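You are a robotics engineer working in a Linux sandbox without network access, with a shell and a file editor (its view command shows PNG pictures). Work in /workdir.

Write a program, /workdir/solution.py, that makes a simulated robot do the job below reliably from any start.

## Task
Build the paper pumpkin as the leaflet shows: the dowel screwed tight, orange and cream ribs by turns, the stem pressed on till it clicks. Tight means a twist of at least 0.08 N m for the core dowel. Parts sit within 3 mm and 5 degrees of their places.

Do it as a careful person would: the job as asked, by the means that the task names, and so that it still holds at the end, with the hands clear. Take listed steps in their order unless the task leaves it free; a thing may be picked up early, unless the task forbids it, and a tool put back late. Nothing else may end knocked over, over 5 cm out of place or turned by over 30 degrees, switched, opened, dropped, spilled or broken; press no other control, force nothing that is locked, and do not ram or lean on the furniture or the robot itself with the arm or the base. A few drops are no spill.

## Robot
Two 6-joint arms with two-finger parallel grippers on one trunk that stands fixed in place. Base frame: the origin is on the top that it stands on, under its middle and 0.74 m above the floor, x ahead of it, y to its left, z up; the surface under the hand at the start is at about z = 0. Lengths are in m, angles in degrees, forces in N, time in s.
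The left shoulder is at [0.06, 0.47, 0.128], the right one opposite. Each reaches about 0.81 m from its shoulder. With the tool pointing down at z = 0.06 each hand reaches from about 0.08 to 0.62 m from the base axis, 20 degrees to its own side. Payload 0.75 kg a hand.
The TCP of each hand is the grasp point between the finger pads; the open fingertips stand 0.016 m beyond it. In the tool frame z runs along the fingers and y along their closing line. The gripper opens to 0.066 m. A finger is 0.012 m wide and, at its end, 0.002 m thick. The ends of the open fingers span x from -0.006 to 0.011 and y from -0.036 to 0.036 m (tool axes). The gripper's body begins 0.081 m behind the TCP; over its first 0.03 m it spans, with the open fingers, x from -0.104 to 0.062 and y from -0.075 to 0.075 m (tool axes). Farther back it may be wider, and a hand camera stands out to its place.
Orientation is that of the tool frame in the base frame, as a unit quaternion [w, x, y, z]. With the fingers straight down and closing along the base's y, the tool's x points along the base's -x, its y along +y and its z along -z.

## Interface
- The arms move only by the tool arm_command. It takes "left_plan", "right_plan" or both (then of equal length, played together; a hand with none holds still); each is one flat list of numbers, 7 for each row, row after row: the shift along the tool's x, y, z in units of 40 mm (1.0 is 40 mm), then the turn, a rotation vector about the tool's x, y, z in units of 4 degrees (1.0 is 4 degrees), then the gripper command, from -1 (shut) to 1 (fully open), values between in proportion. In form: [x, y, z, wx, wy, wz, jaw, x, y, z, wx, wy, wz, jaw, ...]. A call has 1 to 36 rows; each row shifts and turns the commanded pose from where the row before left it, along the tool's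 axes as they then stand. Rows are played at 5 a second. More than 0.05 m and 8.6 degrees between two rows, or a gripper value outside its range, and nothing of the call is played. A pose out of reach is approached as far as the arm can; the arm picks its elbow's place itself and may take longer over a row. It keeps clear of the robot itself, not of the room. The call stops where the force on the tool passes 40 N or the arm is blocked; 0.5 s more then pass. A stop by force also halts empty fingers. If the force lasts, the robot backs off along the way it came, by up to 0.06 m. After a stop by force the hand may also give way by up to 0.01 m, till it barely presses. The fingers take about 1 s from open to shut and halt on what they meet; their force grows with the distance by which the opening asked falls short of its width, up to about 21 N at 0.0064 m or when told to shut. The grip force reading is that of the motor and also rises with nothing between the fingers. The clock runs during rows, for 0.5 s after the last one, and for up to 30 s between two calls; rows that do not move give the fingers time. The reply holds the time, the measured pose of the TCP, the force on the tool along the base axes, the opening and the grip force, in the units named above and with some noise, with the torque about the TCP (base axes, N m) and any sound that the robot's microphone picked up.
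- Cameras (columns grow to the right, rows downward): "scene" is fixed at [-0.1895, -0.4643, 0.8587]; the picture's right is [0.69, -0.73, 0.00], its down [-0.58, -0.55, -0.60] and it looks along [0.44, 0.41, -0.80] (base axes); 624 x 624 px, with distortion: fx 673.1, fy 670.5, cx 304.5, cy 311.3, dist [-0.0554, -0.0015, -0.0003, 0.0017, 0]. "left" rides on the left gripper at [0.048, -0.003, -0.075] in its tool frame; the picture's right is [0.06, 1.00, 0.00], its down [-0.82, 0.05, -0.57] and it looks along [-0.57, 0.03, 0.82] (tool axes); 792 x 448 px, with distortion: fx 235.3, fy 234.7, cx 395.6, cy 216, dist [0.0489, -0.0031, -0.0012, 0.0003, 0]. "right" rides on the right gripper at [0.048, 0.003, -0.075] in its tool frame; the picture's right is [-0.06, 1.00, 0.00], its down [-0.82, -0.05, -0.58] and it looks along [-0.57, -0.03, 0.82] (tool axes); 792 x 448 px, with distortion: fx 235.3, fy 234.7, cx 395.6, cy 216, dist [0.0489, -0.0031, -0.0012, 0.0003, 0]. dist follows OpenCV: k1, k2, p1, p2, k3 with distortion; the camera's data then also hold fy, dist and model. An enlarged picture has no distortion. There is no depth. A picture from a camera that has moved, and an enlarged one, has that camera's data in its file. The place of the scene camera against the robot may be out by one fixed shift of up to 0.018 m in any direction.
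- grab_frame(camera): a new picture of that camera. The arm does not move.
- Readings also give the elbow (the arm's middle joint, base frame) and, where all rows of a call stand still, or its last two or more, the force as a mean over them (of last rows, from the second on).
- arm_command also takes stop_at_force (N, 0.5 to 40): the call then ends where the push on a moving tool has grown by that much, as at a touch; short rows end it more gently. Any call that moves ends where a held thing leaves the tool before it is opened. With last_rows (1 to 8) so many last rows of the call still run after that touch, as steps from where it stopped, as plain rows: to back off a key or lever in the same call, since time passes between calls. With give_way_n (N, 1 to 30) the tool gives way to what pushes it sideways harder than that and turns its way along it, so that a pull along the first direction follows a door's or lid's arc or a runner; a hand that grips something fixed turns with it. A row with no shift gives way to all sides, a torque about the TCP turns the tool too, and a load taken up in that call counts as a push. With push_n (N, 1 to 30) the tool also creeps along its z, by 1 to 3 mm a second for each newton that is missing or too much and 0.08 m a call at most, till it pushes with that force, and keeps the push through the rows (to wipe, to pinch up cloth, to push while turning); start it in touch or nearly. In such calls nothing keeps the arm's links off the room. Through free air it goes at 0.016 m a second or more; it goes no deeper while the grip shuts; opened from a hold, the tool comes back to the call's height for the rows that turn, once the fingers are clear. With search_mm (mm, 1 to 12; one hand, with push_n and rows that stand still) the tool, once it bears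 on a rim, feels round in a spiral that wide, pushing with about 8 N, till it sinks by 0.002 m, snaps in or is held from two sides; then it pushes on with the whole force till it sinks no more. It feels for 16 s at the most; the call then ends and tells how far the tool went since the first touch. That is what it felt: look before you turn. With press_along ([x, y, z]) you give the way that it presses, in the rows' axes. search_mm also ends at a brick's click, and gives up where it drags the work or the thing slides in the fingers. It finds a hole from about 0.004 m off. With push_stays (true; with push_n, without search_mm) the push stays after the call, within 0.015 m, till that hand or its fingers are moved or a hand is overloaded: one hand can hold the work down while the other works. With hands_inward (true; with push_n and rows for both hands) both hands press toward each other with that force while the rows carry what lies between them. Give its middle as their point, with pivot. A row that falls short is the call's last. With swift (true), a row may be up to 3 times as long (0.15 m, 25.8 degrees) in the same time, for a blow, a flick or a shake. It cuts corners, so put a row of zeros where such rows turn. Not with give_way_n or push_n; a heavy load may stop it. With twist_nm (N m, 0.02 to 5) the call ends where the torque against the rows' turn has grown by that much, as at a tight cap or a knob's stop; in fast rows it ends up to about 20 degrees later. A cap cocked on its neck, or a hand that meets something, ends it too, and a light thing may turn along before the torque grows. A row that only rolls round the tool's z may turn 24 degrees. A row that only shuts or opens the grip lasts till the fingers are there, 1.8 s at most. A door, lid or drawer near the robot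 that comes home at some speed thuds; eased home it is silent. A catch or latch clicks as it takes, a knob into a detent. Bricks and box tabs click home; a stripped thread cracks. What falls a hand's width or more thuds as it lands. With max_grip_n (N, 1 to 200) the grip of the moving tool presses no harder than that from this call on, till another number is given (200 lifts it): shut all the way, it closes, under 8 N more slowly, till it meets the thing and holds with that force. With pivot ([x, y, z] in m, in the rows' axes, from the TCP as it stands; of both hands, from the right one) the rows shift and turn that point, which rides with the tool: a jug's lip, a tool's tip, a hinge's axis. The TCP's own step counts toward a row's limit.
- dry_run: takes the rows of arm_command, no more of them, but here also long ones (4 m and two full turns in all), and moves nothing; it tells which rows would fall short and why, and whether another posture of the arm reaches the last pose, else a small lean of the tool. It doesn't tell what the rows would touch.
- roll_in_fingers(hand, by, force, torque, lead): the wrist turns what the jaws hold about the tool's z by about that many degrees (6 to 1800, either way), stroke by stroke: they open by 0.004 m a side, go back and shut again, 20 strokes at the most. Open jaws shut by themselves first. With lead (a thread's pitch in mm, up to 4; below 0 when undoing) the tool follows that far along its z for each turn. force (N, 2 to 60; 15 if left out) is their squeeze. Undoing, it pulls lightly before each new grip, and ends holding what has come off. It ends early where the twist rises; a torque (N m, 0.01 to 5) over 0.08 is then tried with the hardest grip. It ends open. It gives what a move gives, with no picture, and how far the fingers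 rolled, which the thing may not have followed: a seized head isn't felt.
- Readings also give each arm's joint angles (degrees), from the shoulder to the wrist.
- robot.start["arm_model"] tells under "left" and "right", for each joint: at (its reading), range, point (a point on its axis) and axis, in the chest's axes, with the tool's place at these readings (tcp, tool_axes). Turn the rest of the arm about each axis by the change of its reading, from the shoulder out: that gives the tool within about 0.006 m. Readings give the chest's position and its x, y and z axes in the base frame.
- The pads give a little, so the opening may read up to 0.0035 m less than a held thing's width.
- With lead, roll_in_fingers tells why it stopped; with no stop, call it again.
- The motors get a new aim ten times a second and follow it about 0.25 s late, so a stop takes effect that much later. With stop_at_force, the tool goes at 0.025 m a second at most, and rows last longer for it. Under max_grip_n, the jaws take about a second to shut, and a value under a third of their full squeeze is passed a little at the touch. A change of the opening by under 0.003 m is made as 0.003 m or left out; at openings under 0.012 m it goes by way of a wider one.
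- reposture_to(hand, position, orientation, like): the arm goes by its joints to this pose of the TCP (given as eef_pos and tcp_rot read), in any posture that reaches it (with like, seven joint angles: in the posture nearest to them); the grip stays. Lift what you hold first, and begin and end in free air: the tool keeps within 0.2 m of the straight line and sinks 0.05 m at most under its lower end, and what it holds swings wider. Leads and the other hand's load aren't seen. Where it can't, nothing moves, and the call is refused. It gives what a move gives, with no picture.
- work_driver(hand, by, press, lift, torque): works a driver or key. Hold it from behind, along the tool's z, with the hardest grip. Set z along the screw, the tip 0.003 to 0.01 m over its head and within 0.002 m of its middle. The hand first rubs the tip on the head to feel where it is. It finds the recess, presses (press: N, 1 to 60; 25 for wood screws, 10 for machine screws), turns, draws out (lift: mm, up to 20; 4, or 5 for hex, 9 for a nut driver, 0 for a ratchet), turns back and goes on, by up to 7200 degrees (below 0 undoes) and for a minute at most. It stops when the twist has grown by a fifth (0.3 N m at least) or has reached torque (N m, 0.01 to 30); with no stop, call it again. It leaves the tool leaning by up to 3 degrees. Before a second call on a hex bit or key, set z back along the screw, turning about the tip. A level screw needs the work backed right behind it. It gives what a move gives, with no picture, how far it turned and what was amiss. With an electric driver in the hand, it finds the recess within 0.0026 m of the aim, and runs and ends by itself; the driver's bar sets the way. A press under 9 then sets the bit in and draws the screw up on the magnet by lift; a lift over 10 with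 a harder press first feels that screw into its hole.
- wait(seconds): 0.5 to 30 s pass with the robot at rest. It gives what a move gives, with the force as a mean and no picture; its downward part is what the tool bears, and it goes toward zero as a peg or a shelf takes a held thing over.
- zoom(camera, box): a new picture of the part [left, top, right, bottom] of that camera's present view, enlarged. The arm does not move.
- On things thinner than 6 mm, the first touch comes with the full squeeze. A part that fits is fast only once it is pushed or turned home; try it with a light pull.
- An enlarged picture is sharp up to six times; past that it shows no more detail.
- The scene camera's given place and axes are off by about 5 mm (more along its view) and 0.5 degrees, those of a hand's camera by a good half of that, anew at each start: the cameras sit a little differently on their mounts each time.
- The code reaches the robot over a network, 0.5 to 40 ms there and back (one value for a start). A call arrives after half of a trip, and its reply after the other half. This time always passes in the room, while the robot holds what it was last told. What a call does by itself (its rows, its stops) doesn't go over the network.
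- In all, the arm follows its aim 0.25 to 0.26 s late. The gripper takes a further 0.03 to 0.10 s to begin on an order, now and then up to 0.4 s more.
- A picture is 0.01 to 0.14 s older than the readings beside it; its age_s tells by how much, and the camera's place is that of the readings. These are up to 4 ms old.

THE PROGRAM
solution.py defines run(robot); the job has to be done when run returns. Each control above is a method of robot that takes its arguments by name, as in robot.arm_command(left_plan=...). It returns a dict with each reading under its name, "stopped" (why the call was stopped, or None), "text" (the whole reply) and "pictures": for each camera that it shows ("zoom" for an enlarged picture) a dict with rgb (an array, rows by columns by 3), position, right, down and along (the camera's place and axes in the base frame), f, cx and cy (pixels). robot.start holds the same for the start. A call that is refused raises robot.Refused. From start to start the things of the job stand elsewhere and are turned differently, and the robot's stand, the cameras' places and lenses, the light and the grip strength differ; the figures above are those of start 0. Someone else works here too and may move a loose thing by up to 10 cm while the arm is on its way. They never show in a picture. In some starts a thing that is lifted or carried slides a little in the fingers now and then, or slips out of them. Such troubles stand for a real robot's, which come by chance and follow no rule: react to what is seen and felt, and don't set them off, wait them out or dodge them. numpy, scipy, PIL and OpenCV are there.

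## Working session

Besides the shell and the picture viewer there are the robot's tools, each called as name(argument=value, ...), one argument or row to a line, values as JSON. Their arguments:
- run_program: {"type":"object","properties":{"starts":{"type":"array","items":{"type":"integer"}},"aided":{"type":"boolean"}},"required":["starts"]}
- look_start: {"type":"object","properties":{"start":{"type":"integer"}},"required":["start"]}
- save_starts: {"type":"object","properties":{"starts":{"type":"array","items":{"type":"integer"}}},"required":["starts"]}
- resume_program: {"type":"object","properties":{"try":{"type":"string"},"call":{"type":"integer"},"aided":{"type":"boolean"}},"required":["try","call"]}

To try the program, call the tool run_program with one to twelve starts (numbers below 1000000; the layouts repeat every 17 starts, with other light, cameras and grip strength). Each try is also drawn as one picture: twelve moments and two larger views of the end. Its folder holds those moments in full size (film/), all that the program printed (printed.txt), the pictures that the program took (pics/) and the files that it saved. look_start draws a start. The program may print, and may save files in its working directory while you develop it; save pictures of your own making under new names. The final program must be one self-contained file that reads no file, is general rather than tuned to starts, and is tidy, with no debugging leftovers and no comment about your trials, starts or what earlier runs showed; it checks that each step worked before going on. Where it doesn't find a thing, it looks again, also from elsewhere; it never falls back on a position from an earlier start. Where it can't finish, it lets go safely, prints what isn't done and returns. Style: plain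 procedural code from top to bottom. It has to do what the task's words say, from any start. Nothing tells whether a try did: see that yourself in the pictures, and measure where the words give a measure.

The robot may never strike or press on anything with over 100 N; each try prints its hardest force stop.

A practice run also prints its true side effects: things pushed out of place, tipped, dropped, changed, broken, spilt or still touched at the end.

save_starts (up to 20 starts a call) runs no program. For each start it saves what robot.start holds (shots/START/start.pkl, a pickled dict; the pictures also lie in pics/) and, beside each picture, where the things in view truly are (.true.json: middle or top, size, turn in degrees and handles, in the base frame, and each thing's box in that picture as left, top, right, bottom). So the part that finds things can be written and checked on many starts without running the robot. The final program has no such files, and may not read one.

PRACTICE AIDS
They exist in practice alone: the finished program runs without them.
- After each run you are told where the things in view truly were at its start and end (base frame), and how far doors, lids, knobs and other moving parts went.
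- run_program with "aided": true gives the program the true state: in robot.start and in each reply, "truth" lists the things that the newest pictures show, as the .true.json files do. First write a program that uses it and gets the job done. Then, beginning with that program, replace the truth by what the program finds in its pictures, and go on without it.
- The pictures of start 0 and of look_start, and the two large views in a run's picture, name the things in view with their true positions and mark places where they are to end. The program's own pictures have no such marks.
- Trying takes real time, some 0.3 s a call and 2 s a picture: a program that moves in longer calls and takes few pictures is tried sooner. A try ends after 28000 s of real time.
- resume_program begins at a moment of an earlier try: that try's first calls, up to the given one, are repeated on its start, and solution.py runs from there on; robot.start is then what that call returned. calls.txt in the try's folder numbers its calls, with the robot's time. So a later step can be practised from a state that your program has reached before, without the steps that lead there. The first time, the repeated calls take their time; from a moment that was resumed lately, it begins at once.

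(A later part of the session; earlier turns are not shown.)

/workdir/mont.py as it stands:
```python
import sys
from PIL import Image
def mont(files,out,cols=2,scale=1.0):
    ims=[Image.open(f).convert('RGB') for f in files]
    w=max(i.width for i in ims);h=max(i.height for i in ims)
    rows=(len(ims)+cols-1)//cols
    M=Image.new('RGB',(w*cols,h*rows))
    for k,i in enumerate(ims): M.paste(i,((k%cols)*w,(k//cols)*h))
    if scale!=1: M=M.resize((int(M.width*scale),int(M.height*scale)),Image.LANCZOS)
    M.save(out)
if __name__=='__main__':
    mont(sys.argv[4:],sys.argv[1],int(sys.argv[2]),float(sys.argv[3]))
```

```bash
cd /workdir; cat runs/003_start0/printed.txt | head -75
```

```text
0.72 0.8 cmd [352.6  36.1 213.8] err [-0.1 -0.2 -0.4] [-0.11  0.    0.  ] F [5.6, -7.8, 4.9] [] None
time: 0.8
left_eef_pos: [0.3525, 0.0359, 0.2134]
left_tcp_rot: [-0.004, 0.001, 1.0, 0.006]
left_ft_force: [5.6, -7.8, 4.9]
left_mean force: [4.17, -6.51, 4.03]
left_ft_torque: [0.23, 0.06, -0.01]
left_gripper_width: 0.066
left_grip_force: 0.0
left_joint angles: [56.0, 41.7, 0.0, 28.7, 0.0, 110.5, 55.9]
left_elbow: [0.1958, 0.2682, 0.3121]
right_eef_pos: [0.3866, -0.3643, 0.2615]
right_tcp_rot: [-0.004, -0.001, 1.0, -0.003]
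right_ft_force: [-0.6, -0.9, -0.1]
right_mean force: [0.04, -0.2, -0.77]
right_ft_torque: [-0.01, 0.06, 0.01]
right_gripper_width: 0.066
right_grip_force: 0.1
right_joint angles: [18.0, -2.4, 0.0, 86.5, -0.1, 96.5, 17.8]
right_elbow: [0.1052, -0.4561, 0.43]
left joints allow a turn about the tool's z of: [230.0, -120.0]
chest position: [-0.0, 0.0001, 0.128]
chest axes: [[1.0, 0.0, 0.0], [0.0, 1.0, 0.0], [0.0, 0.0, 1.0]]
0.94 1.9 cmd [352.6  36.1 213.8] err [ 0.1  0.  -0.5] [-0.11  0.    0.  ] F [4.4, -7.6, 3.6] [] None
0.73 2.6 cmd [352.92  35.54 253.79] err [ -1.72   2.06 -19.39] [-0.69 -0.34 -0.11] F [-4.9, 5.6, -2.3] [] None
0.67 3.3 cmd [352.92  35.54 253.79] err [ -1.72   2.16 -19.29] [-0.57 -0.34 -0.11] F [-4.0, 6.3, -1.9] [] None
0.87 4.2 cmd [352.6  36.1 213.8] err [  0.   -0.2 -36.9] [1.03 0.8  0.12] F [10.1, -16.6, 4.6] [] None
0.59 5.0 cmd [352.6  36.1 213.8] err [ -0.1  -0.1 -37.4] [1.03 0.8  0.12] F [10.5, -16.9, 4.9] [] None
0.61 5.7 cmd [352.6   37.1  213.81] err [ -0.2   -0.4  -37.61] [0.92 0.8  0.12] F [10.9, -17.1, 5.0] [] None
1.53 6.5 cmd [352.6   38.1  213.83] err [ -0.4   -0.7  -37.23] [0.92 0.8  0.  ] F [10.4, -18.0, 5.1] [] None
0.62 7.2 cmd [352.61  39.1  213.84] err [ -0.51  -0.6  -36.94] [0.92 0.8  0.  ] F [11.5, -16.1, 5.6] [] None
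0.64 7.9 cmd [352.61  40.1  213.86] err [ -0.91  -1.   -37.26] [0.92 0.8  0.  ] F [10.5, -16.9, 5.2] [] None
0.64 8.7 cmd [352.61  41.1  213.87] err [ -1.01  -0.5  -37.17] [0.92 0.8  0.  ] F [11.3, -16.3, 4.5] [] None
0.60 9.4 cmd [352.61  42.1  213.88] err [ -1.21  -0.4  -36.88] [1.03 0.8  0.  ] F [10.6, -16.0, 4.5] [] None
0.63 10.1 cmd [352.61  43.1  213.9 ] err [ -1.31  -0.1  -37.1 ] [0.92 0.8  0.  ] F [10.7, -16.3, 4.2] [] None
0.61 10.8 cmd [352.62  44.1  213.91] err [ -0.42   0.6  -37.11] [0.92 0.8  0.12] F [10.6, -15.9, 5.4] [] None
1.30 11.5 cmd [352.61  43.1  213.9 ] err [ -0.21   1.5  -37.  ] [0.8  0.69 0.12] F [-1.4, -0.8, -3.0] [] None
0.58 12.2 cmd [352.61  42.1  213.88] err [ -0.11   2.1  -35.78] [0.69 0.69 0.12] F [-2.1, 3.4, -6.1] [] None
0.62 13.0 cmd [352.61  41.1  213.87] err [  0.29   3.1  -34.17] [0.57 0.57 0.12] F [-2.8, 4.8, -5.0] [] None
0.63 13.7 cmd [352.61  40.1  213.86] err [  0.49   3.1  -30.86] [0.23 0.34 0.  ] F [-4.8, 7.9, -5.0] [] None
0.63 14.4 cmd [352.61  39.1  213.84] err [  0.79   3.8  -27.54] [0.   0.11 0.  ] F [-6.0, 10.5, -5.8] [] None
0.60 15.1 cmd [352.6   38.1  213.83] err [  0.1    3.5  -24.13] [-0.34 -0.11  0.  ] F [-7.4, 12.9, -5.7] [] None
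0.69 15.9 cmd [352.6   37.1  213.81] err [ -0.4    3.3  -20.31] [-0.57 -0.23  0.  ] F [-9.0, 14.4, -6.0] [] None
1.42 16.7 cmd [352.6  36.1 213.8] err [ -0.7   3.2 -20.5] [-0.46 -0.23 -0.11] F [-8.7, 14.8, -6.1] [] None
0.66 17.4 cmd [352.6   35.1  213.79] err [ -0.5    3.9  -20.59] [-0.46 -0.23 -0.11] F [-9.0, 14.1, -6.3] [] None
0.63 18.1 cmd [352.6   34.1  213.77] err [ -0.5    4.5  -20.77] [-0.46 -0.23 -0.11] F [-10.1, 14.2, -7.3] [] None
0.63 18.8 cmd [352.59  33.1  213.76] err [ -0.79   4.7  -21.06] [-0.46 -0.23 -0.11] F [-9.7, 14.2, -6.3] [] None
0.63 19.6 cmd [352.59  32.1  213.74] err [ -0.39   3.9  -20.84] [-0.46 -0.23 -0.11] F [-9.5, 14.9, -5.9] [] None
0.63 20.3 cmd [352.61  32.07 215.74] err [ -0.11   3.73 -21.04] [-0.46 -0.23 -0.11] F [-9.4, 15.4, -6.8] [] None
0.73 21.1 cmd [352.62  32.04 217.74] err [ -0.52   3.86 -21.04] [-0.46 -0.23 -0.11] F [-8.8, 14.0, -7.0] [] None
1.35 21.8 cmd [352.64  32.02 219.74] err [ -0.74   4.08 -21.24] [-0.46 -0.23 -0.11] F [-10.3, 14.6, -5.5] [] None
0.68 22.5 cmd [352.66  31.99 221.74] err [ -0.76   4.21 -21.54] [-0.34 -0.11 -0.11] F [-9.2, 14.5, -7.2] [] None
0.61 23.2 cmd [352.67  31.96 223.74] err [ -0.87   3.24 -20.74] [-0.46 -0.23 -0.11] F [-10.1, 14.5, -8.5] [] None
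0.58 24.0 cmd [352.69  31.93 225.74] err [ -1.19   3.67 -20.74] [-0.46 -0.23 -0.11] F [-8.9, 15.1, -6.7] [] None
0.58 24.7 cmd [352.7   31.9  227.74] err [ -1.2    3.3  -20.74] [-0.46 -0.23 -0.11] F [-9.2, 15.3, -6.8] [] None
0.63 25.4 cmd [352.72  31.88 229.74] err [ -1.22   3.62 -20.54] [-0.46 -0.34 -0.12] F [-8.8, 14.9, -7.8] [] None
0.58 26.1 cmd [352.7   31.9  227.74] err [ -0.9    3.1  -18.94] [-0.46 -0.23 -0.11] F [-2.6, 4.6, 0.1] [] None
1.27 26.8 cmd [352.69  31.93 225.74] err [ -0.49   2.17 -17.54] [-0.69 -0.46 -0.12] F [2.1, -2.8, 4.7] [] None
0.61 27.6 cmd [352.67  31.96 223.74] err [ -0.17   1.74 -20.54] [-0.46 -0.23 -0.11] F [4.4, -4.4, 5.3] [] None
0.61 28.3 cmd [352.66  31.99 221.74] err [ -0.36   1.71 -24.94] [-0.    0.   -0.11] F [6.1, -8.8, 4.8] [] None
0.69 29.1 cmd [352.64  32.02 219.74] err [ -0.04   1.18 -24.74] [-0.12 -0.11 -0.11] F [5.5, -8.5, 4.7] [] None
0.64 29.8 cmd [352.62  32.04 217.74] err [  0.08   1.46 -26.94] [ 0.23  0.12 -0.11] F [6.2, -9.9, 4.6] [] None
0.65 30.5 cmd [352.61  32.07 215.74] err [  0.19   1.03 -31.14] [ 0.46  0.34 -0.11] F [8.4, -12.7, 5.0] [] None
0.66 31.3 cmd [352.59  32.1  213.74] err [  0.41   0.8  -31.14] [ 0.46  0.34 -0.11] F [9.7, -13.1, 5.3] [] None
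1.40 32.0 cmd [352.58  32.13 211.74] err [  0.42   0.77 -31.54] [ 0.57  0.46 -0.11] F [9.2, -13.2, 4.3] [] None
0.59 32.7 cmd [352.56  32.16 209.74] err [  0.54   0.74 -33.34] [ 0.8   0.57 -0.11] F [9.3, -14.5, 4.9] [] None
0.9810419082641602 {'stopped': None, 'text': 'taken', 'taken': ''} {'position': array([0.31, 0.03, 0.25]), 'right': array([-0.06,  1.  ,  0.03]), 'down': array([0.83, 0.03, 0.56]), 'along': array([ 0.56,  0.06, -0.83]), 'f': 235.3, 'cx': 395.6, 'cy': 216.0, 'fy': 234.7, 'dist': array([ 0.05, -0.  , -0.  ,  0.  ,  0.  ]), 'model': 'radial', 'age_s': 0.041}
0.7095353603363037 (447, 792, 3) {'position': array([0.31, 0.03, 0.25]), 'right': array([-0.06,  1.  ,  0.03]), 'down': array([0.83, 0.03, 0.56]), 'along': array([ 0.56,  0.06, -0.83]), 'f': 769.2, 'cx': 606.9, 'cy': 530.7, 'age_s': 0.038}
0.7170314788818359 (447, 792, 3) {'position': array([0.31, 0.03, 0.25]), 'right': array([-0.06,  1.  ,  0.03]), 'down': array([0.83, 0.03, 0.56]), 'along': array([ 0.56,  0.06, -0.83]), 'f': 485.3, 'cx': 391.6, 'cy': 430.0, 'age_s': 0.034}
{'stopped': None, 'text': 'left hand would fall short: row 1 (row 1: the arm is stretched; short by 0.36 m and 0.0 degrees; no clear posture reaches the last pose from here)', 'left hand would fall short': 'row 1 (row 1: the arm is stretched; short by 0.36 m and 0.0 degrees; no clear posture reaches the last pose from here)', 'pictures': {}}
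```

```bash
cd /workdir; cat > kin.py <<'E'
import numpy as np
from scipy.spatial.transform import Rotation as Rot
np.set_printoptions(precision=2,suppress=True,linewidth=200)
SIDE={'left':1,'right':-1}
def rx(a): c,s=np.cos(a),np.sin(a); return np.array([[1,0,0,0],[0,c,-s,0],[0,s,c,0],[0,0,0,1.]])
def ry(a): c,s=np.cos(a),np.sin(a); return np.array([[c,0,s,0],[0,1,0,0],[-s,0,c,0],[0,0,0,1.]])
def rz(a): c,s=np.cos(a),np.sin(a); return np.array([[c,-s,0,0],[s,c,0,0],[0,0,1,0],[0,0,0,1.]])
def tr(x,y,z): T=np.eye(4);T[:3,3]=x,y,z; return T
def frames(h,q):
    a=tr(.06,.47*SIDE[h],.128)@rz(q[0]); b=a@ry(q[1]); c=b@tr(.06,0,.3)@ry(q[2]-np.pi/2)
    d=c@tr(.3,0,0)@rx(q[3]); e=d@ry(q[4]); f=e@rx(q[5])
    return a,b,c,d,e,f,f@tr(.1998,0,0)@ry(np.pi/2)
def fk(h,q): return frames(h,q)[-1]
def jac(h,q):
    F=frames(h,q);p=F[-1][:3,3];J=np.zeros((6,6))
    for i,k in enumerate((2,1,1,0,1,0)):
        a=F[i][:3,k];J[:3,i]=np.cross(a,p-F[i][:3,3]);J[3:,i]=a
    return J
def joints(r,h):
    q=np.radians(np.delete(r[h+'_joint angles'],2)); s=-SIDE[h]
    return q*np.array([s,1,1,s,1,s])
def pose(r,h):
    T=np.eye(4); q=r[h+'_tcp_rot']; T[:3,:3]=Rot.from_quat([q[1],q[2],q[3],q[0]]).as_matrix(); T[:3,3]=r[h+'_eef_pos']; return T
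def diff(A,B): return np.r_[A[:3,3]-B[:3,3],Rot.from_matrix(A[:3,:3]@B[:3,:3].T).as_rotvec()]
def ik(h,T,q):
    q=q.copy()
    for i in range(30):
        e=diff(T,fk(h,q));J=jac(h,q);q+=np.linalg.solve(J.T@J+1e-7*np.eye(6),J.T@e)
        if abs(e).max()<1e-7:break
    return q
E
python3 - <<'E'
import sys;sys.path.insert(0,'/workdir')
from kin import *
import pickle
for s in range(0,17,3):
    r=pickle.load(open(f'/workdir/shots/{s}/start.pkl','rb'))
    for h in SIDE:
        q=np.radians(np.delete(r['arm_model'][h]['at'],2))*np.array([-SIDE[h],1,1,-SIDE[h],1,-SIDE[h]])
        print(s,h,diff(pose(r,h),fk(h,q))*1e3,r['arm_model'][h]['point'][1],r['chest position'],r['pictures'][h]['f'],r['pictures'][h]['rgb'].shape, (np.linalg.inv(pose(r,h))@np.r_[r['pictures'][h]['position'],1])*1e3,pose(r,h)[:3,:3].T@r['pictures'][h]['along'],r['pictures']['scene']['f'])
E
cat kin.py > solution.py; cat >> solution.py <<'E'
import pickle,time,os
def run(robot):
    print(os.getcwd(),os.path.exists('/workdir/kin.py'))
    s=robot.start; log=[({}, {k:v for k,v in s.items() if k!='pictures'})]
    def go(rows,**k):
        a=dict(right_plan=[float(x) for row in rows for x in row],**k)
        r=robot.arm_command(**a); log.append((a,r))
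    z=[0,0,0,0,0,0,1]
    go([z])
    for ax in range(6):
        u=np.zeros(7);u[ax]=-1 if ax==2 else 1;g=np.array(z)
        go([g+u*.5]*2);go([z]);go([g-u*.5]*2);go([z]*5)
        for i in range(6): go([g+u*.05])
        for i in range(3): go([g-u*.1])
        for i in range(2): go([g+u*.25])
        for i in range(2): go([g-u*.25])
    pickle.dump(log,open('log.pkl','wb'))
E
```

```text
0 left [-0.26  0.16  0.17  0.53 -0.12  0.31] [0.06, 0.47, 0.0] [-0.0, 0.0001, 0.128] 235.3 (448, 792, 3) [  47.4    -3.64  -75.48 1000.  ] [-0.57  0.03  0.82] 673.1
0 right [-0.33  0.03  0.08 -1.13 -1.43 -0.42] [0.06, -0.47, 0.0] [-0.0, 0.0001, 0.128] 235.3 (448, 792, 3) [  47.8     2.44  -75.94 1000.  ] [-0.57 -0.03  0.82] 673.1
3 left [-0.17  0.18  0.36 -0.33 -1.35  1.42] [0.06, 0.47, 0.0] [-0.0001, -0.0002, 0.1279] 235.3 (448, 792, 3) [  47.95   -2.99  -75.35 1000.  ] [-0.57  0.03  0.82] 790.6
3 right [-0.27 -0.21  0.02 -0.   -2.13 -0.69] [0.06, -0.47, 0.0] [-0.0001, -0.0002, 0.1279] 235.3 (448, 792, 3) [  47.67    3.21  -75.93 1000.  ] [-0.57 -0.03  0.82] 790.6
6 left [-0.26  0.41  0.35  0.23 -1.23  1.68] [0.06, 0.47, 0.0] [0.0, 0.0002, 0.1279] 235.3 (448, 792, 3) [  47.61   -2.14  -75.66 1000.  ] [-0.57  0.03  0.82] 546.0
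6 right [-0.19 -0.19  0.02 -0.3  -2.14 -0.13] [0.06, -0.47, 0.0] [0.0, 0.0002, 0.1279] 235.3 (448, 792, 3) [  47.25    3.04  -75.82 1000.  ] [-0.57 -0.03  0.82] 546.0
9 left [-0.27  0.41  0.39  0.75 -1.38  0.13] [0.06, 0.47, 0.0] [-0.0001, -0.0002, 0.1282] 235.3 (448, 792, 3) [  47.99   -3.44  -75.17 1000.  ] [-0.57  0.03  0.82] 790.6
9 right [-0.21 -0.17  0.14 -1.26 -0.28  0.21] [0.06, -0.47, 0.0] [-0.0001, -0.0002, 0.1282] 235.3 (448, 792, 3) [  47.75    2.89  -75.64 1000.  ] [-0.57 -0.03  0.82] 790.6
12 left [-0.06  0.45  0.37  0.26  1.07  1.65] [0.06, 0.47, 0.0] [0.0, -0.0002, 0.128] 235.3 (448, 792, 3) [  48.5    -3.19  -75.26 1000.  ] [-0.58  0.03  0.82] 631.7
12 right [-0.33 -0.1   0.08  0.01 -1.01  0.56] [0.06, -0.47, 0.0] [0.0, -0.0002, 0.128] 235.3 (448, 792, 3) [  47.6     3.19  -75.82 1000.  ] [-0.57 -0.03  0.82] 631.7
15 left [ 0.08  0.39  0.23 -1.01 -1.71  1.39] [0.06, 0.47, 0.0] [0.0001, 0.0, 0.128] 235.3 (448, 792, 3) [  48.15   -2.04  -75.54 1000.  ] [-0.57  0.03  0.82] 790.6
15 right [-0.07 -0.11 -0.06 -0.44  0.35  1.  ] [0.06, -0.47, 0.0] [0.0001, 0.0, 0.128] 235.3 (448, 792, 3) [  47.34    3.13  -75.94 1000.  ] [-0.58 -0.04  0.82] 790.6
```

run_program(
  starts=[2],
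)

```text
start 2: the program ran to its end; ended at 82 s after 103 calls; force stops 0; side effects: none; picture: runs/004_start2/film.png
truly, at the start (base frame, m): pumpkin plinth middle [0.3, -0.072, 0.016], turned -87.0 degrees; orange pumpkin rib middle [0.237, 0.158, 0.062], turned -90.0 degrees; cream pumpkin rib middle [0.237, -0.248, 0.062], turned -90.0 degrees; orange pumpkin rib middle [0.28, 0.158, 0.062], turned -90.0 degrees; cream pumpkin rib middle [0.28, -0.248, 0.062], turned -90.0 degrees; orange pumpkin rib middle [0.323, 0.158, 0.062], turned -90.0 degrees; cream pumpkin rib middle [0.323, -0.248, 0.062], turned -90.0 degrees; orange pumpkin rib middle [0.366, 0.158, 0.062], turned -90.0 degrees; cream pumpkin rib middle [0.366, -0.248, 0.062], turned -90.0 degrees; orange pumpkin rib middle [0.409, 0.158, 0.062], turned -90.0 degrees; cream pumpkin rib middle [0.409, -0.248, 0.062], turned -90.0 degrees; pumpkin crown middle [0.421, 0.056, 0.004], turned 72.0 degrees; pumpkin leaf middle [0.239, -0.374, 0.022], turned 23.0 degrees; pumpkin leaf middle [0.323, -0.353, 0.022], turned -90.0 degrees; core dowel middle [0.368, 0.27, 0.07], turned 90.0 degrees; pumpkin stem middle [0.413, -0.429, 0.017], turned 143.0 degrees
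truly, at the end (base frame, m): pumpkin plinth middle [0.3, -0.072, 0.016], turned -87.0 degrees; orange pumpkin rib middle [0.237, 0.158, 0.062], turned -90.0 degrees; cream pumpkin rib middle [0.237, -0.248, 0.062], turned -90.0 degrees; orange pumpkin rib middle [0.28, 0.158, 0.062], turned -90.0 degrees; cream pumpkin rib middle [0.28, -0.248, 0.062], turned -90.0 degrees; orange pumpkin rib middle [0.323, 0.158, 0.062], turned -90.0 degrees; cream pumpkin rib middle [0.323, -0.248, 0.062], turned -90.0 degrees; orange pumpkin rib middle [0.366, 0.158, 0.062], turned -90.0 degrees; cream pumpkin rib middle [0.366, -0.248, 0.062], turned -90.0 degrees; orange pumpkin rib middle [0.409, 0.158, 0.062], turned -90.0 degrees; cream pumpkin rib middle [0.409, -0.248, 0.062], turned -90.0 degrees; pumpkin crown middle [0.421, 0.056, 0.004], turned 72.0 degrees; pumpkin leaf middle [0.239, -0.374, 0.022], turned 23.0 degrees; pumpkin leaf middle [0.323, -0.353, 0.022], turned -90.0 degrees; core dowel middle [0.368, 0.27, 0.07], turned 90.0 degrees; pumpkin stem middle [0.413, -0.429, 0.017], turned 143.0 degrees
/workdir/runs/004_start2 True
```

```bash
cd /workdir; cat > an1.py <<'E'
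from kin import *
import pickle,sys
import matplotlib; matplotlib.use('Agg')
import matplotlib.pyplot as plt
log=pickle.load(open('runs/004_start2/log.pkl','rb'));h='right'
C=pose(log[0][1],h);D=[]
for a,r in log[1:]:
    for row in np.reshape(a['right_plan'],(-1,7)):
        M=tr(*row[:3]*.04);M[:3,:3]=Rot.from_rotvec(np.radians(row[3:6]*4)).as_matrix();C=C@M
    q=joints(r,h);qc=ik(h,C,q);tau=jac(h,q).T@np.r_[r[h+'_ft_force'],r[h+'_ft_torque']]
    D.append(np.r_[np.degrees(q),np.degrees(qc),tau,diff(pose(r,h),C)*1e3])
D=np.array(D)
f,ax=plt.subplots(6,3,figsize=(18,11))
for i in range(6):
    ax[i,0].plot(D[:,i],'.-');ax[i,0].plot(D[:,6+i],'.-');ax[i,1].plot(D[:,i]-D[:,6+i],'.-');ax[i,1].twinx().plot(D[:,12+i],'r');ax[i,2].plot(D[:,18+i],'.-')
plt.tight_layout();plt.savefig('v/a.png',dpi=90)
E
python3 an1.py; pip list 2>/dev/null | head -40
```

```text
Traceback (most recent call last):
  File "/workdir/an1.py", line 3, in <module>
    import matplotlib; matplotlib.use('Agg')
    ^^^^^^^^^^^^^^^^^
ModuleNotFoundError: No module named 'matplotlib'
```

```bash
cd /workdir; cat > plot.py <<'E'
import numpy as np, cv2
COL=[(200,60,0),(0,120,255),(0,160,0),(0,0,200),(160,0,160),(120,120,0)]
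def panel(series,title='',w=500,h=180,line=True):
    im=np.full((h,w,3),255,np.uint8)
    S=[(np.arange(len(s)),np.asarray(s,float)) if not isinstance(s,tuple) else (np.asarray(s[0],float),np.asarray(s[1],float)) for s in series]
    S=[s for s in S if len(s[0])]
    x0=min(np.nanmin(s[0]) for s in S);x1=max(np.nanmax(s[0]) for s in S)+1e-9;y0=min(np.nanmin(s[1]) for s in S);y1=max(np.nanmax(s[1]) for s in S)+1e-9
    P=lambda x,y:(int(45+(x-x0)/(x1-x0)*(w-55)),int(h-15-(y-y0)/(y1-y0)*(h-30)))
    for y in np.linspace(y0,y1,5): cv2.line(im,P(x0,y),P(x1,y),(225,)*3);cv2.putText(im,f'{y:.3g}',(0,P(x0,y)[1]+4),0,.38,(0,0,0))
    for x in np.linspace(x0,x1,5): cv2.putText(im,f'{x:.3g}',(P(x,y0)[0]-15,h-2),0,.38,(0,0,0))
    for k,(X,Y) in enumerate(S):
        p=[P(x,y) for x,y in zip(X,Y) if np.isfinite(y)]
        if line: cv2.polylines(im,[np.int32(p)],False,COL[k%6],1,cv2.LINE_AA)
        for a in p: cv2.circle(im,a,2,COL[k%6],-1)
    cv2.putText(im,title,(50,11),0,.45,(0,0,0));return im
def grid(ps,cols,out):
    ps=list(ps)
    while len(ps)%cols: ps.append(np.full_like(ps[0],255))
    cv2.imwrite(out,np.vstack([np.hstack(ps[i:i+cols]) for i in range(0,len(ps),cols)]))
E
sed -i '/matplotlib/d;/^f,ax/,$d' an1.py; cat >> an1.py <<'E'
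from plot import *
ps=[]
for i in range(6): ps+=[panel([D[:,i],D[:,6+i]],f'q{i} meas/cmd',450),panel([D[:,i]-D[:,6+i]],'q-qc',450),panel([D[:,12+i]],'tau',450),panel([D[:,18+i]],'cart err',450)]
grid(ps,4,'v/a.png')
E
python3 an1.py
```

```text
(no output)
```

View /workdir/v/a.png

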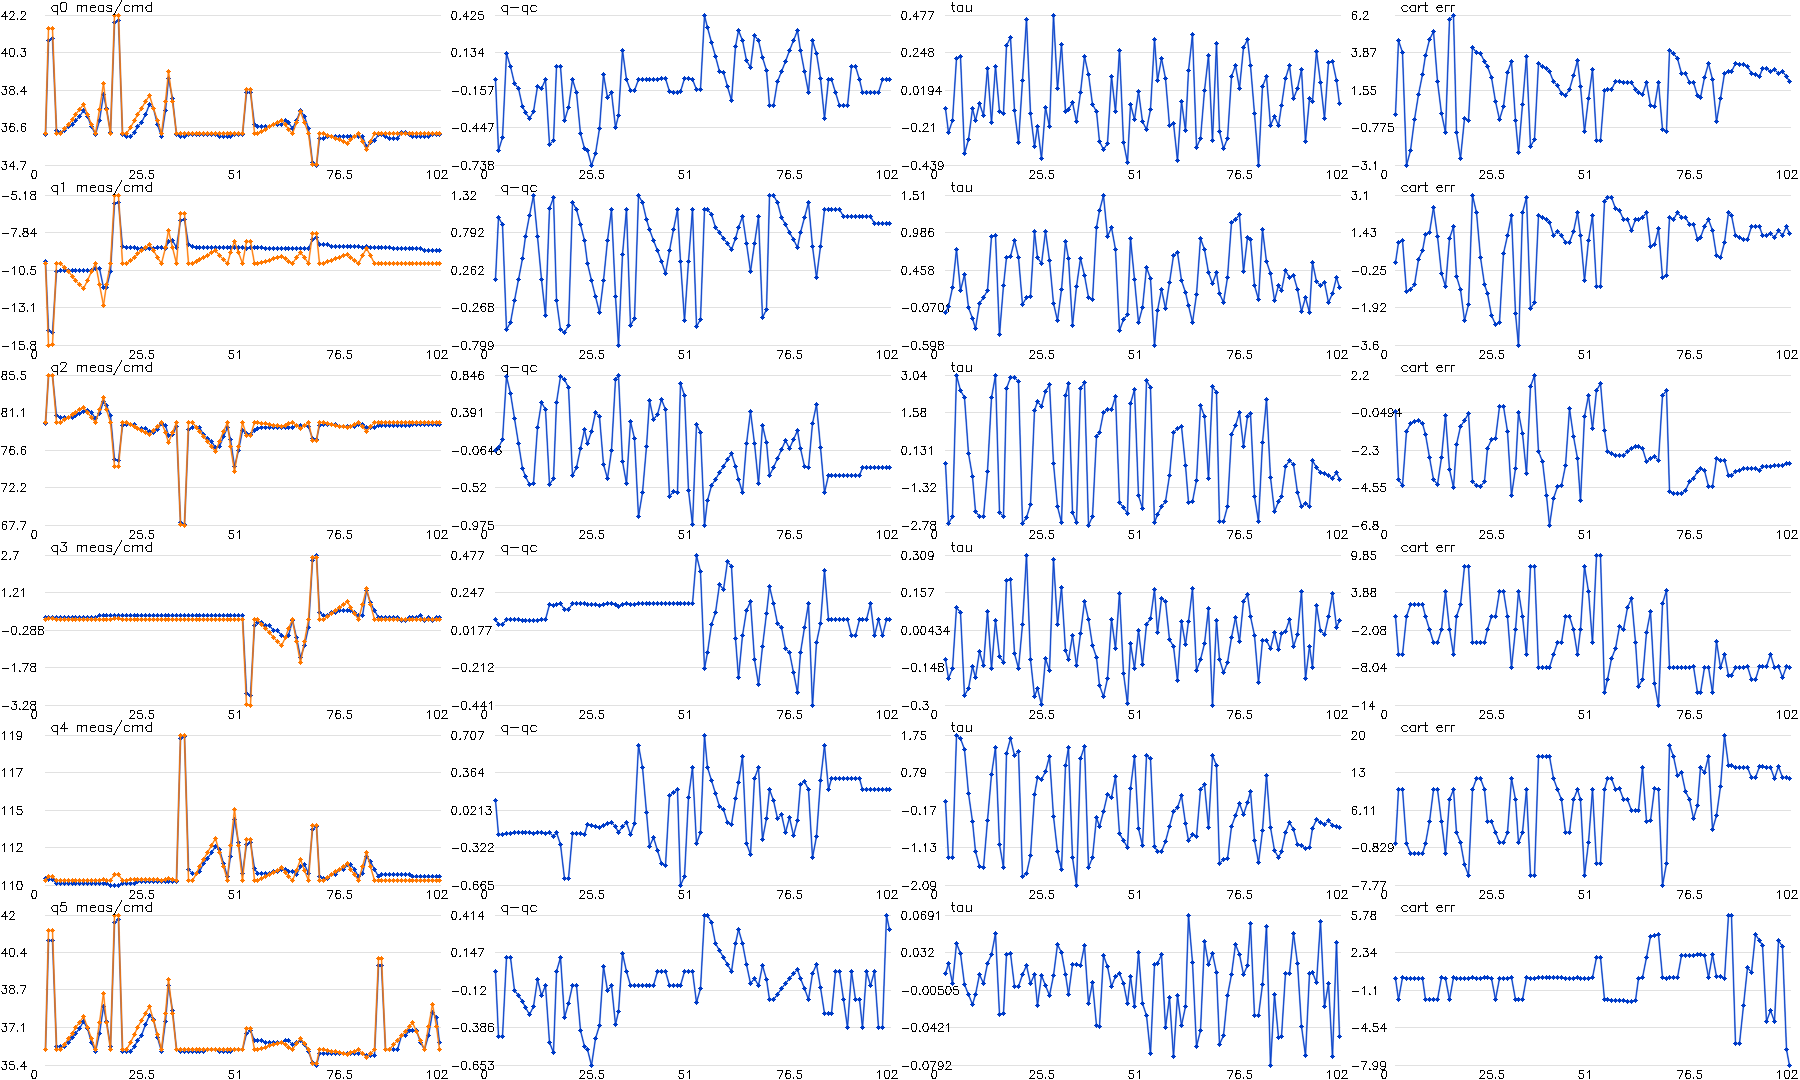

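```bash
cd /workdir; cat > cam.py <<'E'
import numpy as np, cv2, json
def campose(p):
    T=np.eye(4);U,_,V=np.linalg.svd(np.column_stack([p['right'],p['down'],p['along']]));T[:3,:3]=U@V;T[:3,3]=p['position'];return T
def proj(p,X,T=None):
    T=campose(p) if T is None else T
    c=(np.asarray(X,float)-T[:3,3])@T[:3,:3];x=c[...,0]/c[...,2];y=c[...,1]/c[...,2]
    k1,k2,p1,p2,k3=p.get('dist',[0]*5);r=x*x+y*y;g=1+k1*r+k2*r*r
    return np.stack([p['f']*(x*g+2*p1*x*y+p2*(r+2*x*x))+p['cx'],p.get('fy',p['f'])*(y*g+p1*(r+2*y*y)+2*p2*x*y)+p['cy']],-1)
def ray(p,uv,T=None):
    T=campose(p) if T is None else T
    K=np.array([[p['f'],0,p['cx']],[0,p.get('fy',p['f']),p['cy']],[0,0,1]])
    n=cv2.undistortPointsIter(np.asarray(uv,float).reshape(-1,1,2),K,np.array(p.get('dist',[0]*5),float),None,None,(3,30,1e-9)).reshape(-1,2)
    d=np.c_[n,np.ones(len(n))]@T[:3,:3].T;return T[:3,3],d/np.linalg.norm(d,axis=1)[:,None]
def onz(p,uv,z,T=None):
    o,d=ray(p,uv,T);return o+d*((z-o[2])/d[:,2])[:,None]
def load(base):
    p=json.load(open(base+'.json'));p['rgb']=cv2.imread(base+'.png')[...,::-1].copy();return p
def rectify(p,O,U,V,w,h,T=None):
    j,i=np.meshgrid(np.arange(w),np.arange(h));X=np.array(O)+j[...,None]*np.array(U)+i[...,None]*np.array(V)
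    uv=proj(p,X,T).astype(np.float32);return cv2.remap(p['rgb'],uv[...,0],uv[...,1],cv2.INTER_CUBIC)
E
python3 - <<'E'
import sys;sys.path.insert(0,'/workdir')
from cam import *;import pickle
from plot import grid
ims=[]
for s in [0,2,3,5,6,7,11,12,13,15,16,4]:
    p=pickle.load(open(f'/workdir/shots/{s}/start.pkl','rb'))['pictures']['scene']
    im=rectify(p,[.8,.55,0],[0,-.0025,0],[-.0025,0,0],500,360)[...,::-1].copy()
    for x in np.arange(0,.8,.1):
        for y in np.arange(-.6,.51,.1): cv2.circle(im,(int((.55-y)/.0025),int((.8-x)/.0025)),3 if abs(y)<.01 and (abs(x)<.01 or abs(x-.5)<.01) else 1,(0,0,255),-1)
    cv2.putText(im,str(s),(5,25),0,1,(255,0,0),2);ims.append(im)
grid(ims,4,'/workdir/v/a.png')
E
```

```text
(no output)
```

View /workdir/v/a.png

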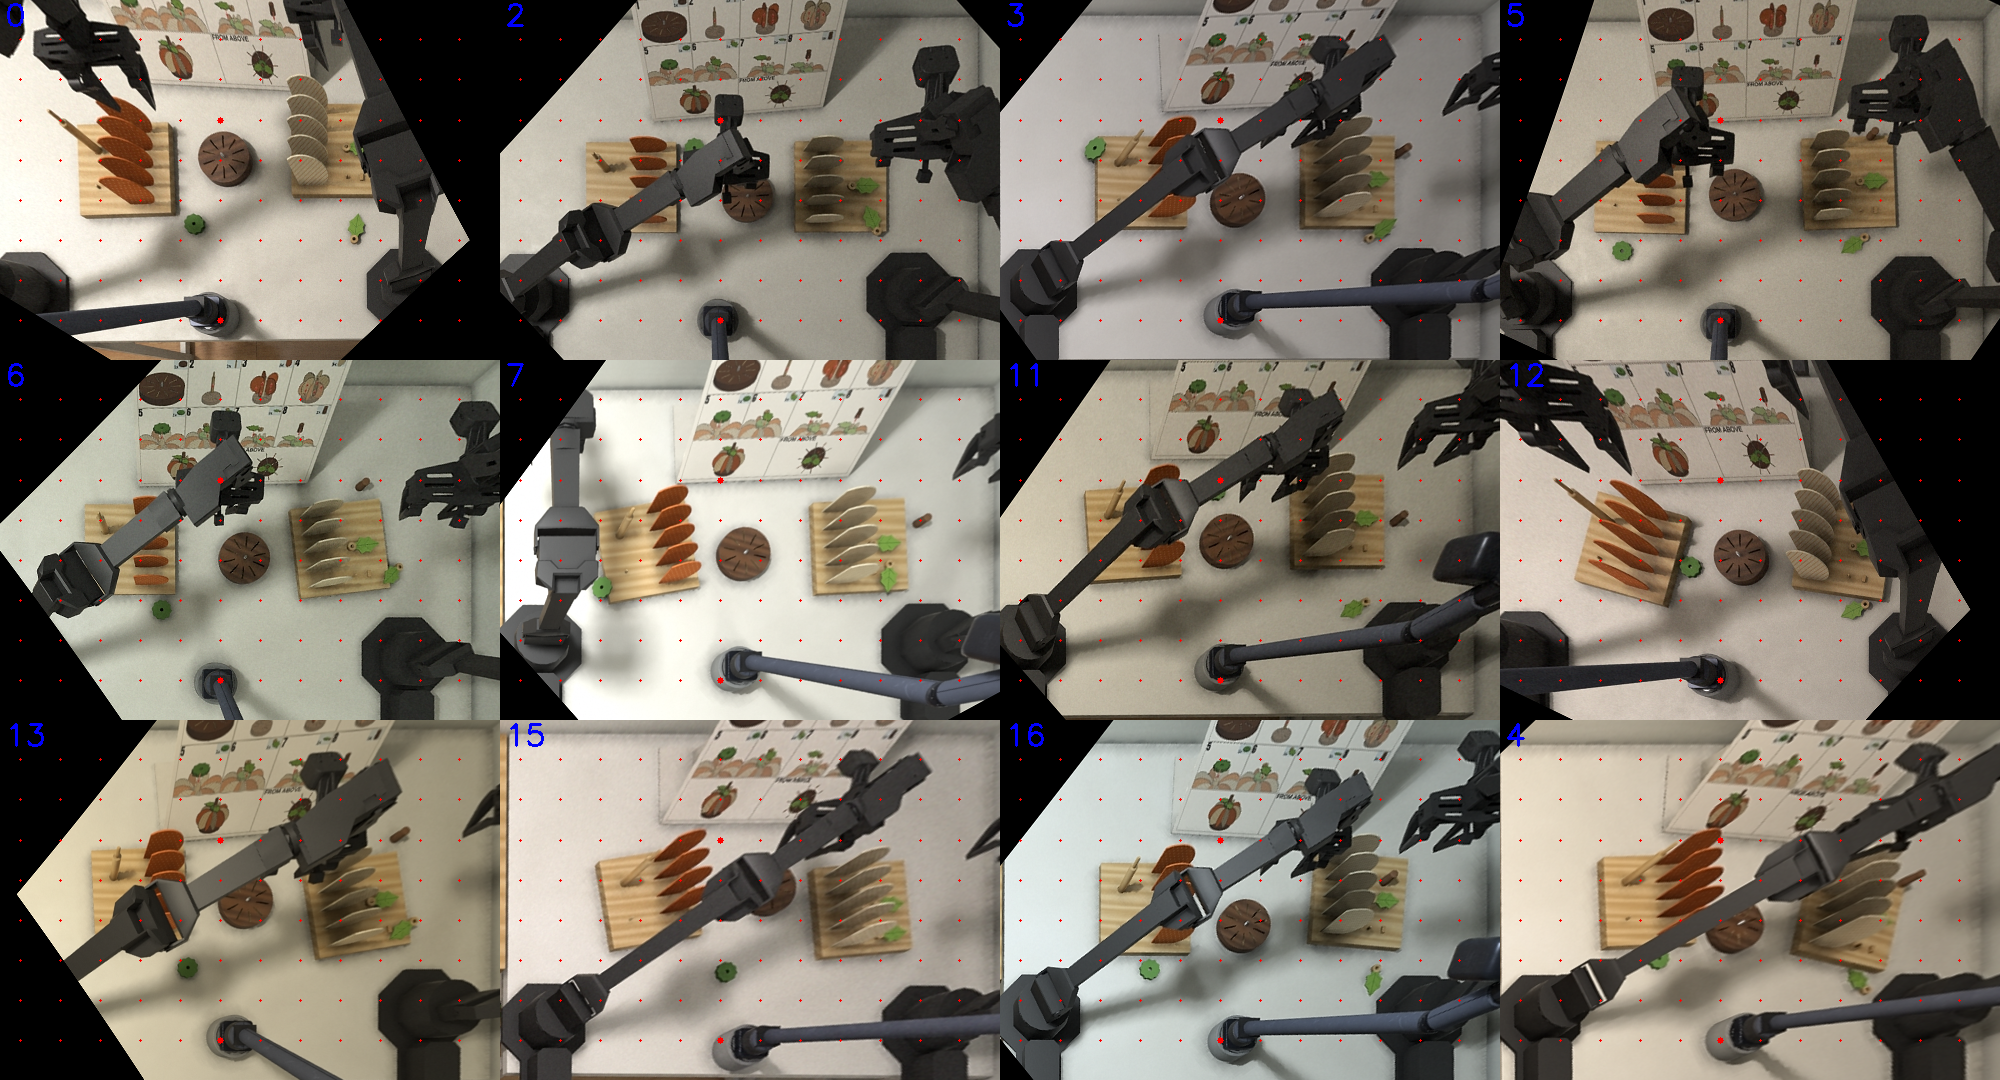

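```bash
cd /workdir; cat >> kin.py <<'E'
def ika(h,T,q5=0.):
    w=T[:3,3]-.1998*T[:3,2]-[.06,.47*SIDE[h],.128];r=np.hypot(w[0],w[1]);d=np.hypot(r,w[2]);L=np.hypot(.06,.3);o=np.arctan2(.06,.3)
    if d>.595 or d<.15: return None
    q0=np.arctan2(w[1],w[0]);bend=np.arccos((d*d-L*L-.09)/(2*L*.3))
    q1=np.arctan2(r,w[2])-np.arctan2(.3*np.sin(bend),L+.3*np.cos(bend))-o;q2=bend+o
    M=(rz(q0)@ry(q1+q2-np.pi/2)).T@T@ry(-np.pi/2)
    q4=np.arccos(np.clip(M[0,0],-1,1));q3=np.arctan2(M[1,0],-M[2,0]);q5=np.arctan2(M[0,1],M[0,2])
    return np.array([q0,q1,q2,q3,q4,q5])
def ok(q): return q is not None and np.all(np.degrees(q)>[-170,-100,10,-170,15,-170]) and np.all(np.degrees(q)<[170,68,170,170,123,170])
def down(p,yaw): return tr(*p)@rz(yaw)@ry(np.pi)
def rv(v): T=np.eye(4);T[:3,:3]=Rot.from_rotvec(v).as_matrix();return T
E
cat > dev.py <<'E'
from kin import *
import pickle,time
S={}
def init(robot):
    s=robot.start;S.update(robot=robot,r=s,C={h:pose(s,h) for h in SIDE},jaw={h:1. if s[h+'_grip_force']<3 else -1. for h in SIDE},log=[('start',{},{k:v for k,v in s.items() if k!='pictures'})],n=0)
def call(name,**a):
    r=getattr(S['robot'],name)(**a)
    if 'time' in r:S['r']=r
    e={k:v for k,v in r.items() if k!='pictures'}
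    if r.get('pictures'): S['n']+=1;e['pic']=S['n']
    S['log'].append((name,a,e));return r
def dump(): pickle.dump(S['log'],open('log.pkl','wb'))
def play(h,Ts,jaw=None,**k):
    if jaw is not None:S['jaw'][h]=jaw
    for i in range(0,len(Ts),36):
        rows=[]
        for T in Ts[i:i+36]:
            D=np.linalg.inv(S['C'][h])@T;rows+=[*D[:3,3]/.04,*np.degrees(Rot.from_matrix(D[:3,:3]).as_rotvec())/4,S['jaw'][h]];S['C'][h]=T
        r=call('arm_command',**{h+'_plan':[float(x) for x in rows]},**k)
        if r['stopped']: print('STOP',r['stopped']);S['C'][h]=pose(r,h);break
    return r
def line(h,T,step=.03,turn=7,**k):
    A=S['C'][h];e=diff(T,A);n=int(max(np.linalg.norm(e[:3])/step,np.degrees(np.linalg.norm(e[3:]))/turn))+1;Ts=[]
    for t in np.arange(1,n+1)/n:
        M=rv(e[3:]*t)@A;M[:3,3]=A[:3,3]+e[:3]*t;Ts.append(M)
    return play(h,Ts,**k)
def jmove(h,T,**k):
    a=ika(h,S['C'][h]);a=joints(S['r'],h) if a is None else a;b=ika(h,T)
    for n in range(2,200):
        Ts=[S['C'][h]]+[fk(h,a+(b-a)*t) for t in np.arange(1,n+1)/n];E=np.array([diff(x,y) for x,y in zip(Ts,Ts[1:])])
        if np.linalg.norm(E[:,:3],axis=1).max()<.04 and np.linalg.norm(E[:,3:],axis=1).max()<.14:break
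    return play(h,Ts[1:]+[Ts[-1]],**k)
E
cat > solution.py <<'E'
import sys;sys.path.insert(0,'/workdir')
from dev import *
def run(robot):
    init(robot);rng=np.random.default_rng(1)
    park={h:down([.25,.42*SIDE[h],.26],0) for h in SIDE}
    for h in SIDE: line(h,park[h])
    for h in SIDE:
        P=[]
        while len(P)<36:
            p=[rng.uniform(.22,.38),-.03+SIDE[h]*rng.uniform(0,.3),rng.uniform(.19,.26)]
            T=down([0,0,0],rng.uniform(-np.pi,np.pi));T=tr(*p)@rv(np.r_[rng.normal(0,.25,2),0])@T;q=ika(h,T)
            if not ok(q) or T[2,2]>-.8:continue
            c=T@[.048,0,-.075,1];d=T[:3,:3]@[-.2,0,1];x=c[:3]-d*c[2]/d[2]
            m=T@[-.17,0,-.12,1]
            if not(.24<x[0]<.42 and -.33<x[1]<.25) or np.hypot(m[0],m[1])<.12 or m[0]>.5:continue
            P.append((q[5],T))
        P.sort(key=lambda a:a[0]+rng.normal(0,.5))
        for _,T in P:
            jmove(h,T);call('grab_frame',camera=h)
        T=down([.29,-.03+SIDE[h]*.12,.2],-SIDE[h]*.8);jmove(h,T);q=ika(h,T)
        for j in range(6):
            for s in (1,-1):
                u=np.zeros(6);u[j]=s*.06;jmove(h,fk(h,q+u));jmove(h,T);call('grab_frame',camera=h)
        jmove(h,park[h]);dump()
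E
```

```text
(no output)
```

run_program(
  starts=[2,3],
  aided=true,
)

```text
start 2: the program ran to its end; ended at 239 s after 222 calls; force stops 0; side effects: none; picture: runs/005_start2/film.png
truly, at the start (base frame, m): pumpkin plinth middle [0.3, -0.072, 0.016], turned -87.0 degrees; orange pumpkin rib middle [0.237, 0.158, 0.062], turned -90.0 degrees; cream pumpkin rib middle [0.237, -0.248, 0.062], turned -90.0 degrees; orange pumpkin rib middle [0.28, 0.158, 0.062], turned -90.0 degrees; cream pumpkin rib middle [0.28, -0.248, 0.062], turned -90.0 degrees; orange pumpkin rib middle [0.323, 0.158, 0.062], turned -90.0 degrees; cream pumpkin rib middle [0.323, -0.248, 0.062], turned -90.0 degrees; orange pumpkin rib middle [0.366, 0.158, 0.062], turned -90.0 degrees; cream pumpkin rib middle [0.366, -0.248, 0.062], turned -90.0 degrees; orange pumpkin rib middle [0.409, 0.158, 0.062], turned -90.0 degrees; cream pumpkin rib middle [0.409, -0.248, 0.062], turned -90.0 degrees; pumpkin crown middle [0.421, 0.056, 0.004], turned 72.0 degrees; pumpkin leaf middle [0.239, -0.374, 0.022], turned 23.0 degrees; pumpkin leaf middle [0.323, -0.353, 0.022], turned -90.0 degrees; core dowel middle [0.368, 0.27, 0.07], turned 90.0 degrees; pumpkin stem middle [0.413, -0.429, 0.017], turned 143.0 degrees
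truly, at the end (base frame, m): pumpkin plinth middle [0.3, -0.072, 0.016], turned -87.0 degrees; orange pumpkin rib middle [0.237, 0.158, 0.062], turned -90.0 degrees; cream pumpkin rib middle [0.237, -0.248, 0.062], turned -90.0 degrees; orange pumpkin rib middle [0.28, 0.158, 0.062], turned -90.0 degrees; cream pumpkin rib middle [0.28, -0.248, 0.062], turned -90.0 degrees; orange pumpkin rib middle [0.323, 0.158, 0.062], turned -90.0 degrees; cream pumpkin rib middle [0.323, -0.248, 0.062], turned -90.0 degrees; orange pumpkin rib middle [0.366, 0.158, 0.062], turned -90.0 degrees; cream pumpkin rib middle [0.366, -0.248, 0.062], turned -90.0 degrees; orange pumpkin rib middle [0.409, 0.158, 0.062], turned -90.0 degrees; cream pumpkin rib middle [0.409, -0.248, 0.062], turned -90.0 degrees; pumpkin crown middle [0.421, 0.056, 0.004], turned 72.0 degrees; pumpkin leaf middle [0.239, -0.374, 0.022], turned 23.0 degrees; pumpkin leaf middle [0.323, -0.353, 0.022], turned -90.0 degrees; core dowel middle [0.368, 0.27, 0.07], turned 90.0 degrees; pumpkin stem middle [0.413, -0.429, 0.017], turned 143.0 degrees

start 3: the program ran to its end; ended at 237 s after 222 calls; force stops 0; side effects: none; picture: runs/005_start3/film.png
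truly, at the start (base frame, m): pumpkin plinth middle [0.28, -0.028, 0.016], turned -66.0 degrees; orange pumpkin rib middle [0.237, 0.158, 0.062], turned -90.0 degrees; cream pumpkin rib middle [0.237, -0.248, 0.062], turned -90.0 degrees; orange pumpkin rib middle [0.28, 0.158, 0.062], turned -90.0 degrees; cream pumpkin rib middle [0.28, -0.248, 0.062], turned -90.0 degrees; orange pumpkin rib middle [0.323, 0.158, 0.062], turned -90.0 degrees; cream pumpkin rib middle [0.323, -0.248, 0.062], turned -90.0 degrees; orange pumpkin rib middle [0.366, 0.158, 0.062], turned -90.0 degrees; cream pumpkin rib middle [0.366, -0.248, 0.062], turned -90.0 degrees; orange pumpkin rib middle [0.409, 0.158, 0.062], turned -90.0 degrees; cream pumpkin rib middle [0.409, -0.248, 0.062], turned -90.0 degrees; pumpkin crown middle [0.402, 0.326, 0.018], turned 22.0 degrees; pumpkin leaf middle [0.205, -0.38, 0.014], turned -53.0 degrees; pumpkin leaf middle [0.323, -0.353, 0.022], turned -90.0 degrees; core dowel middle [0.368, 0.27, 0.07], turned 90.0 degrees; pumpkin stem middle [0.396, -0.428, 0.017], turned 126.0 degrees
truly, at the end (base frame, m): pumpkin plinth middle [0.28, -0.028, 0.016], turned -66.0 degrees; orange pumpkin rib middle [0.237, 0.158, 0.062], turned -90.0 degrees; cream pumpkin rib middle [0.237, -0.248, 0.062], turned -90.0 degrees; orange pumpkin rib middle [0.28, 0.158, 0.062], turned -90.0 degrees; cream pumpkin rib middle [0.28, -0.248, 0.062], turned -90.0 degrees; orange pumpkin rib middle [0.323, 0.158, 0.062], turned -90.0 degrees; cream pumpkin rib middle [0.323, -0.248, 0.062], turned -90.0 degrees; orange pumpkin rib middle [0.366, 0.158, 0.062], turned -90.0 degrees; cream pumpkin rib middle [0.366, -0.248, 0.062], turned -90.0 degrees;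 orange pumpkin rib middle [0.409, 0.158, 0.062], turned -90.0 degrees; cream pumpkin rib middle [0.409, -0.248, 0.062], turned -90.0 degrees; pumpkin crown middle [0.402, 0.326, 0.018], turned 22.0 degrees; pumpkin leaf middle [0.205, -0.38, 0.014], turned -53.0 degrees; pumpkin leaf middle [0.323, -0.353, 0.022], turned -90.0 degrees; core dowel middle [0.368, 0.27, 0.07], turned 90.0 degrees; pumpkin stem middle [0.396, -0.428, 0.017], turned 126.0 degrees
```

```bash
cd /workdir; ls runs; ls runs/005_start2/pics | sed -n 7,12p; R=runs/005_start2/pics; python3 mont.py v/a.png 3 0.8 $R/00[2468]_left.png $R/02[05]_left.png $R/05[05]_right.png $R/070_right.png
```

```text
002_start0
003_start0
004_start2
005_start2
005_start3
005_left.json
005_left.png
008_left.json
008_left.png
010_left.json
010_left.pngTraceback (most recent call last):
  File "/workdir/mont.py", line 12, in <module>
    mont(sys.argv[4:],sys.argv[1],int(sys.argv[2]),float(sys.argv[3]))
    ~~~~^^^^^^^^^^^^^^^^^^^^^^^^^^^^^^^^^^^^^^^^^^^^^^^^^^^^^^^^^^^^^^
  File "/workdir/mont.py", line 4, in mont
    ims=[Image.open(f).convert('RGB') for f in files]
         ~~~~~~~~~~^^^
    fp = builtins.open(filename, "rb")
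FileNotFoundError: [Errno 2] No such file or directory: 'runs/005_start2/pics/02[05]_left.png'
```

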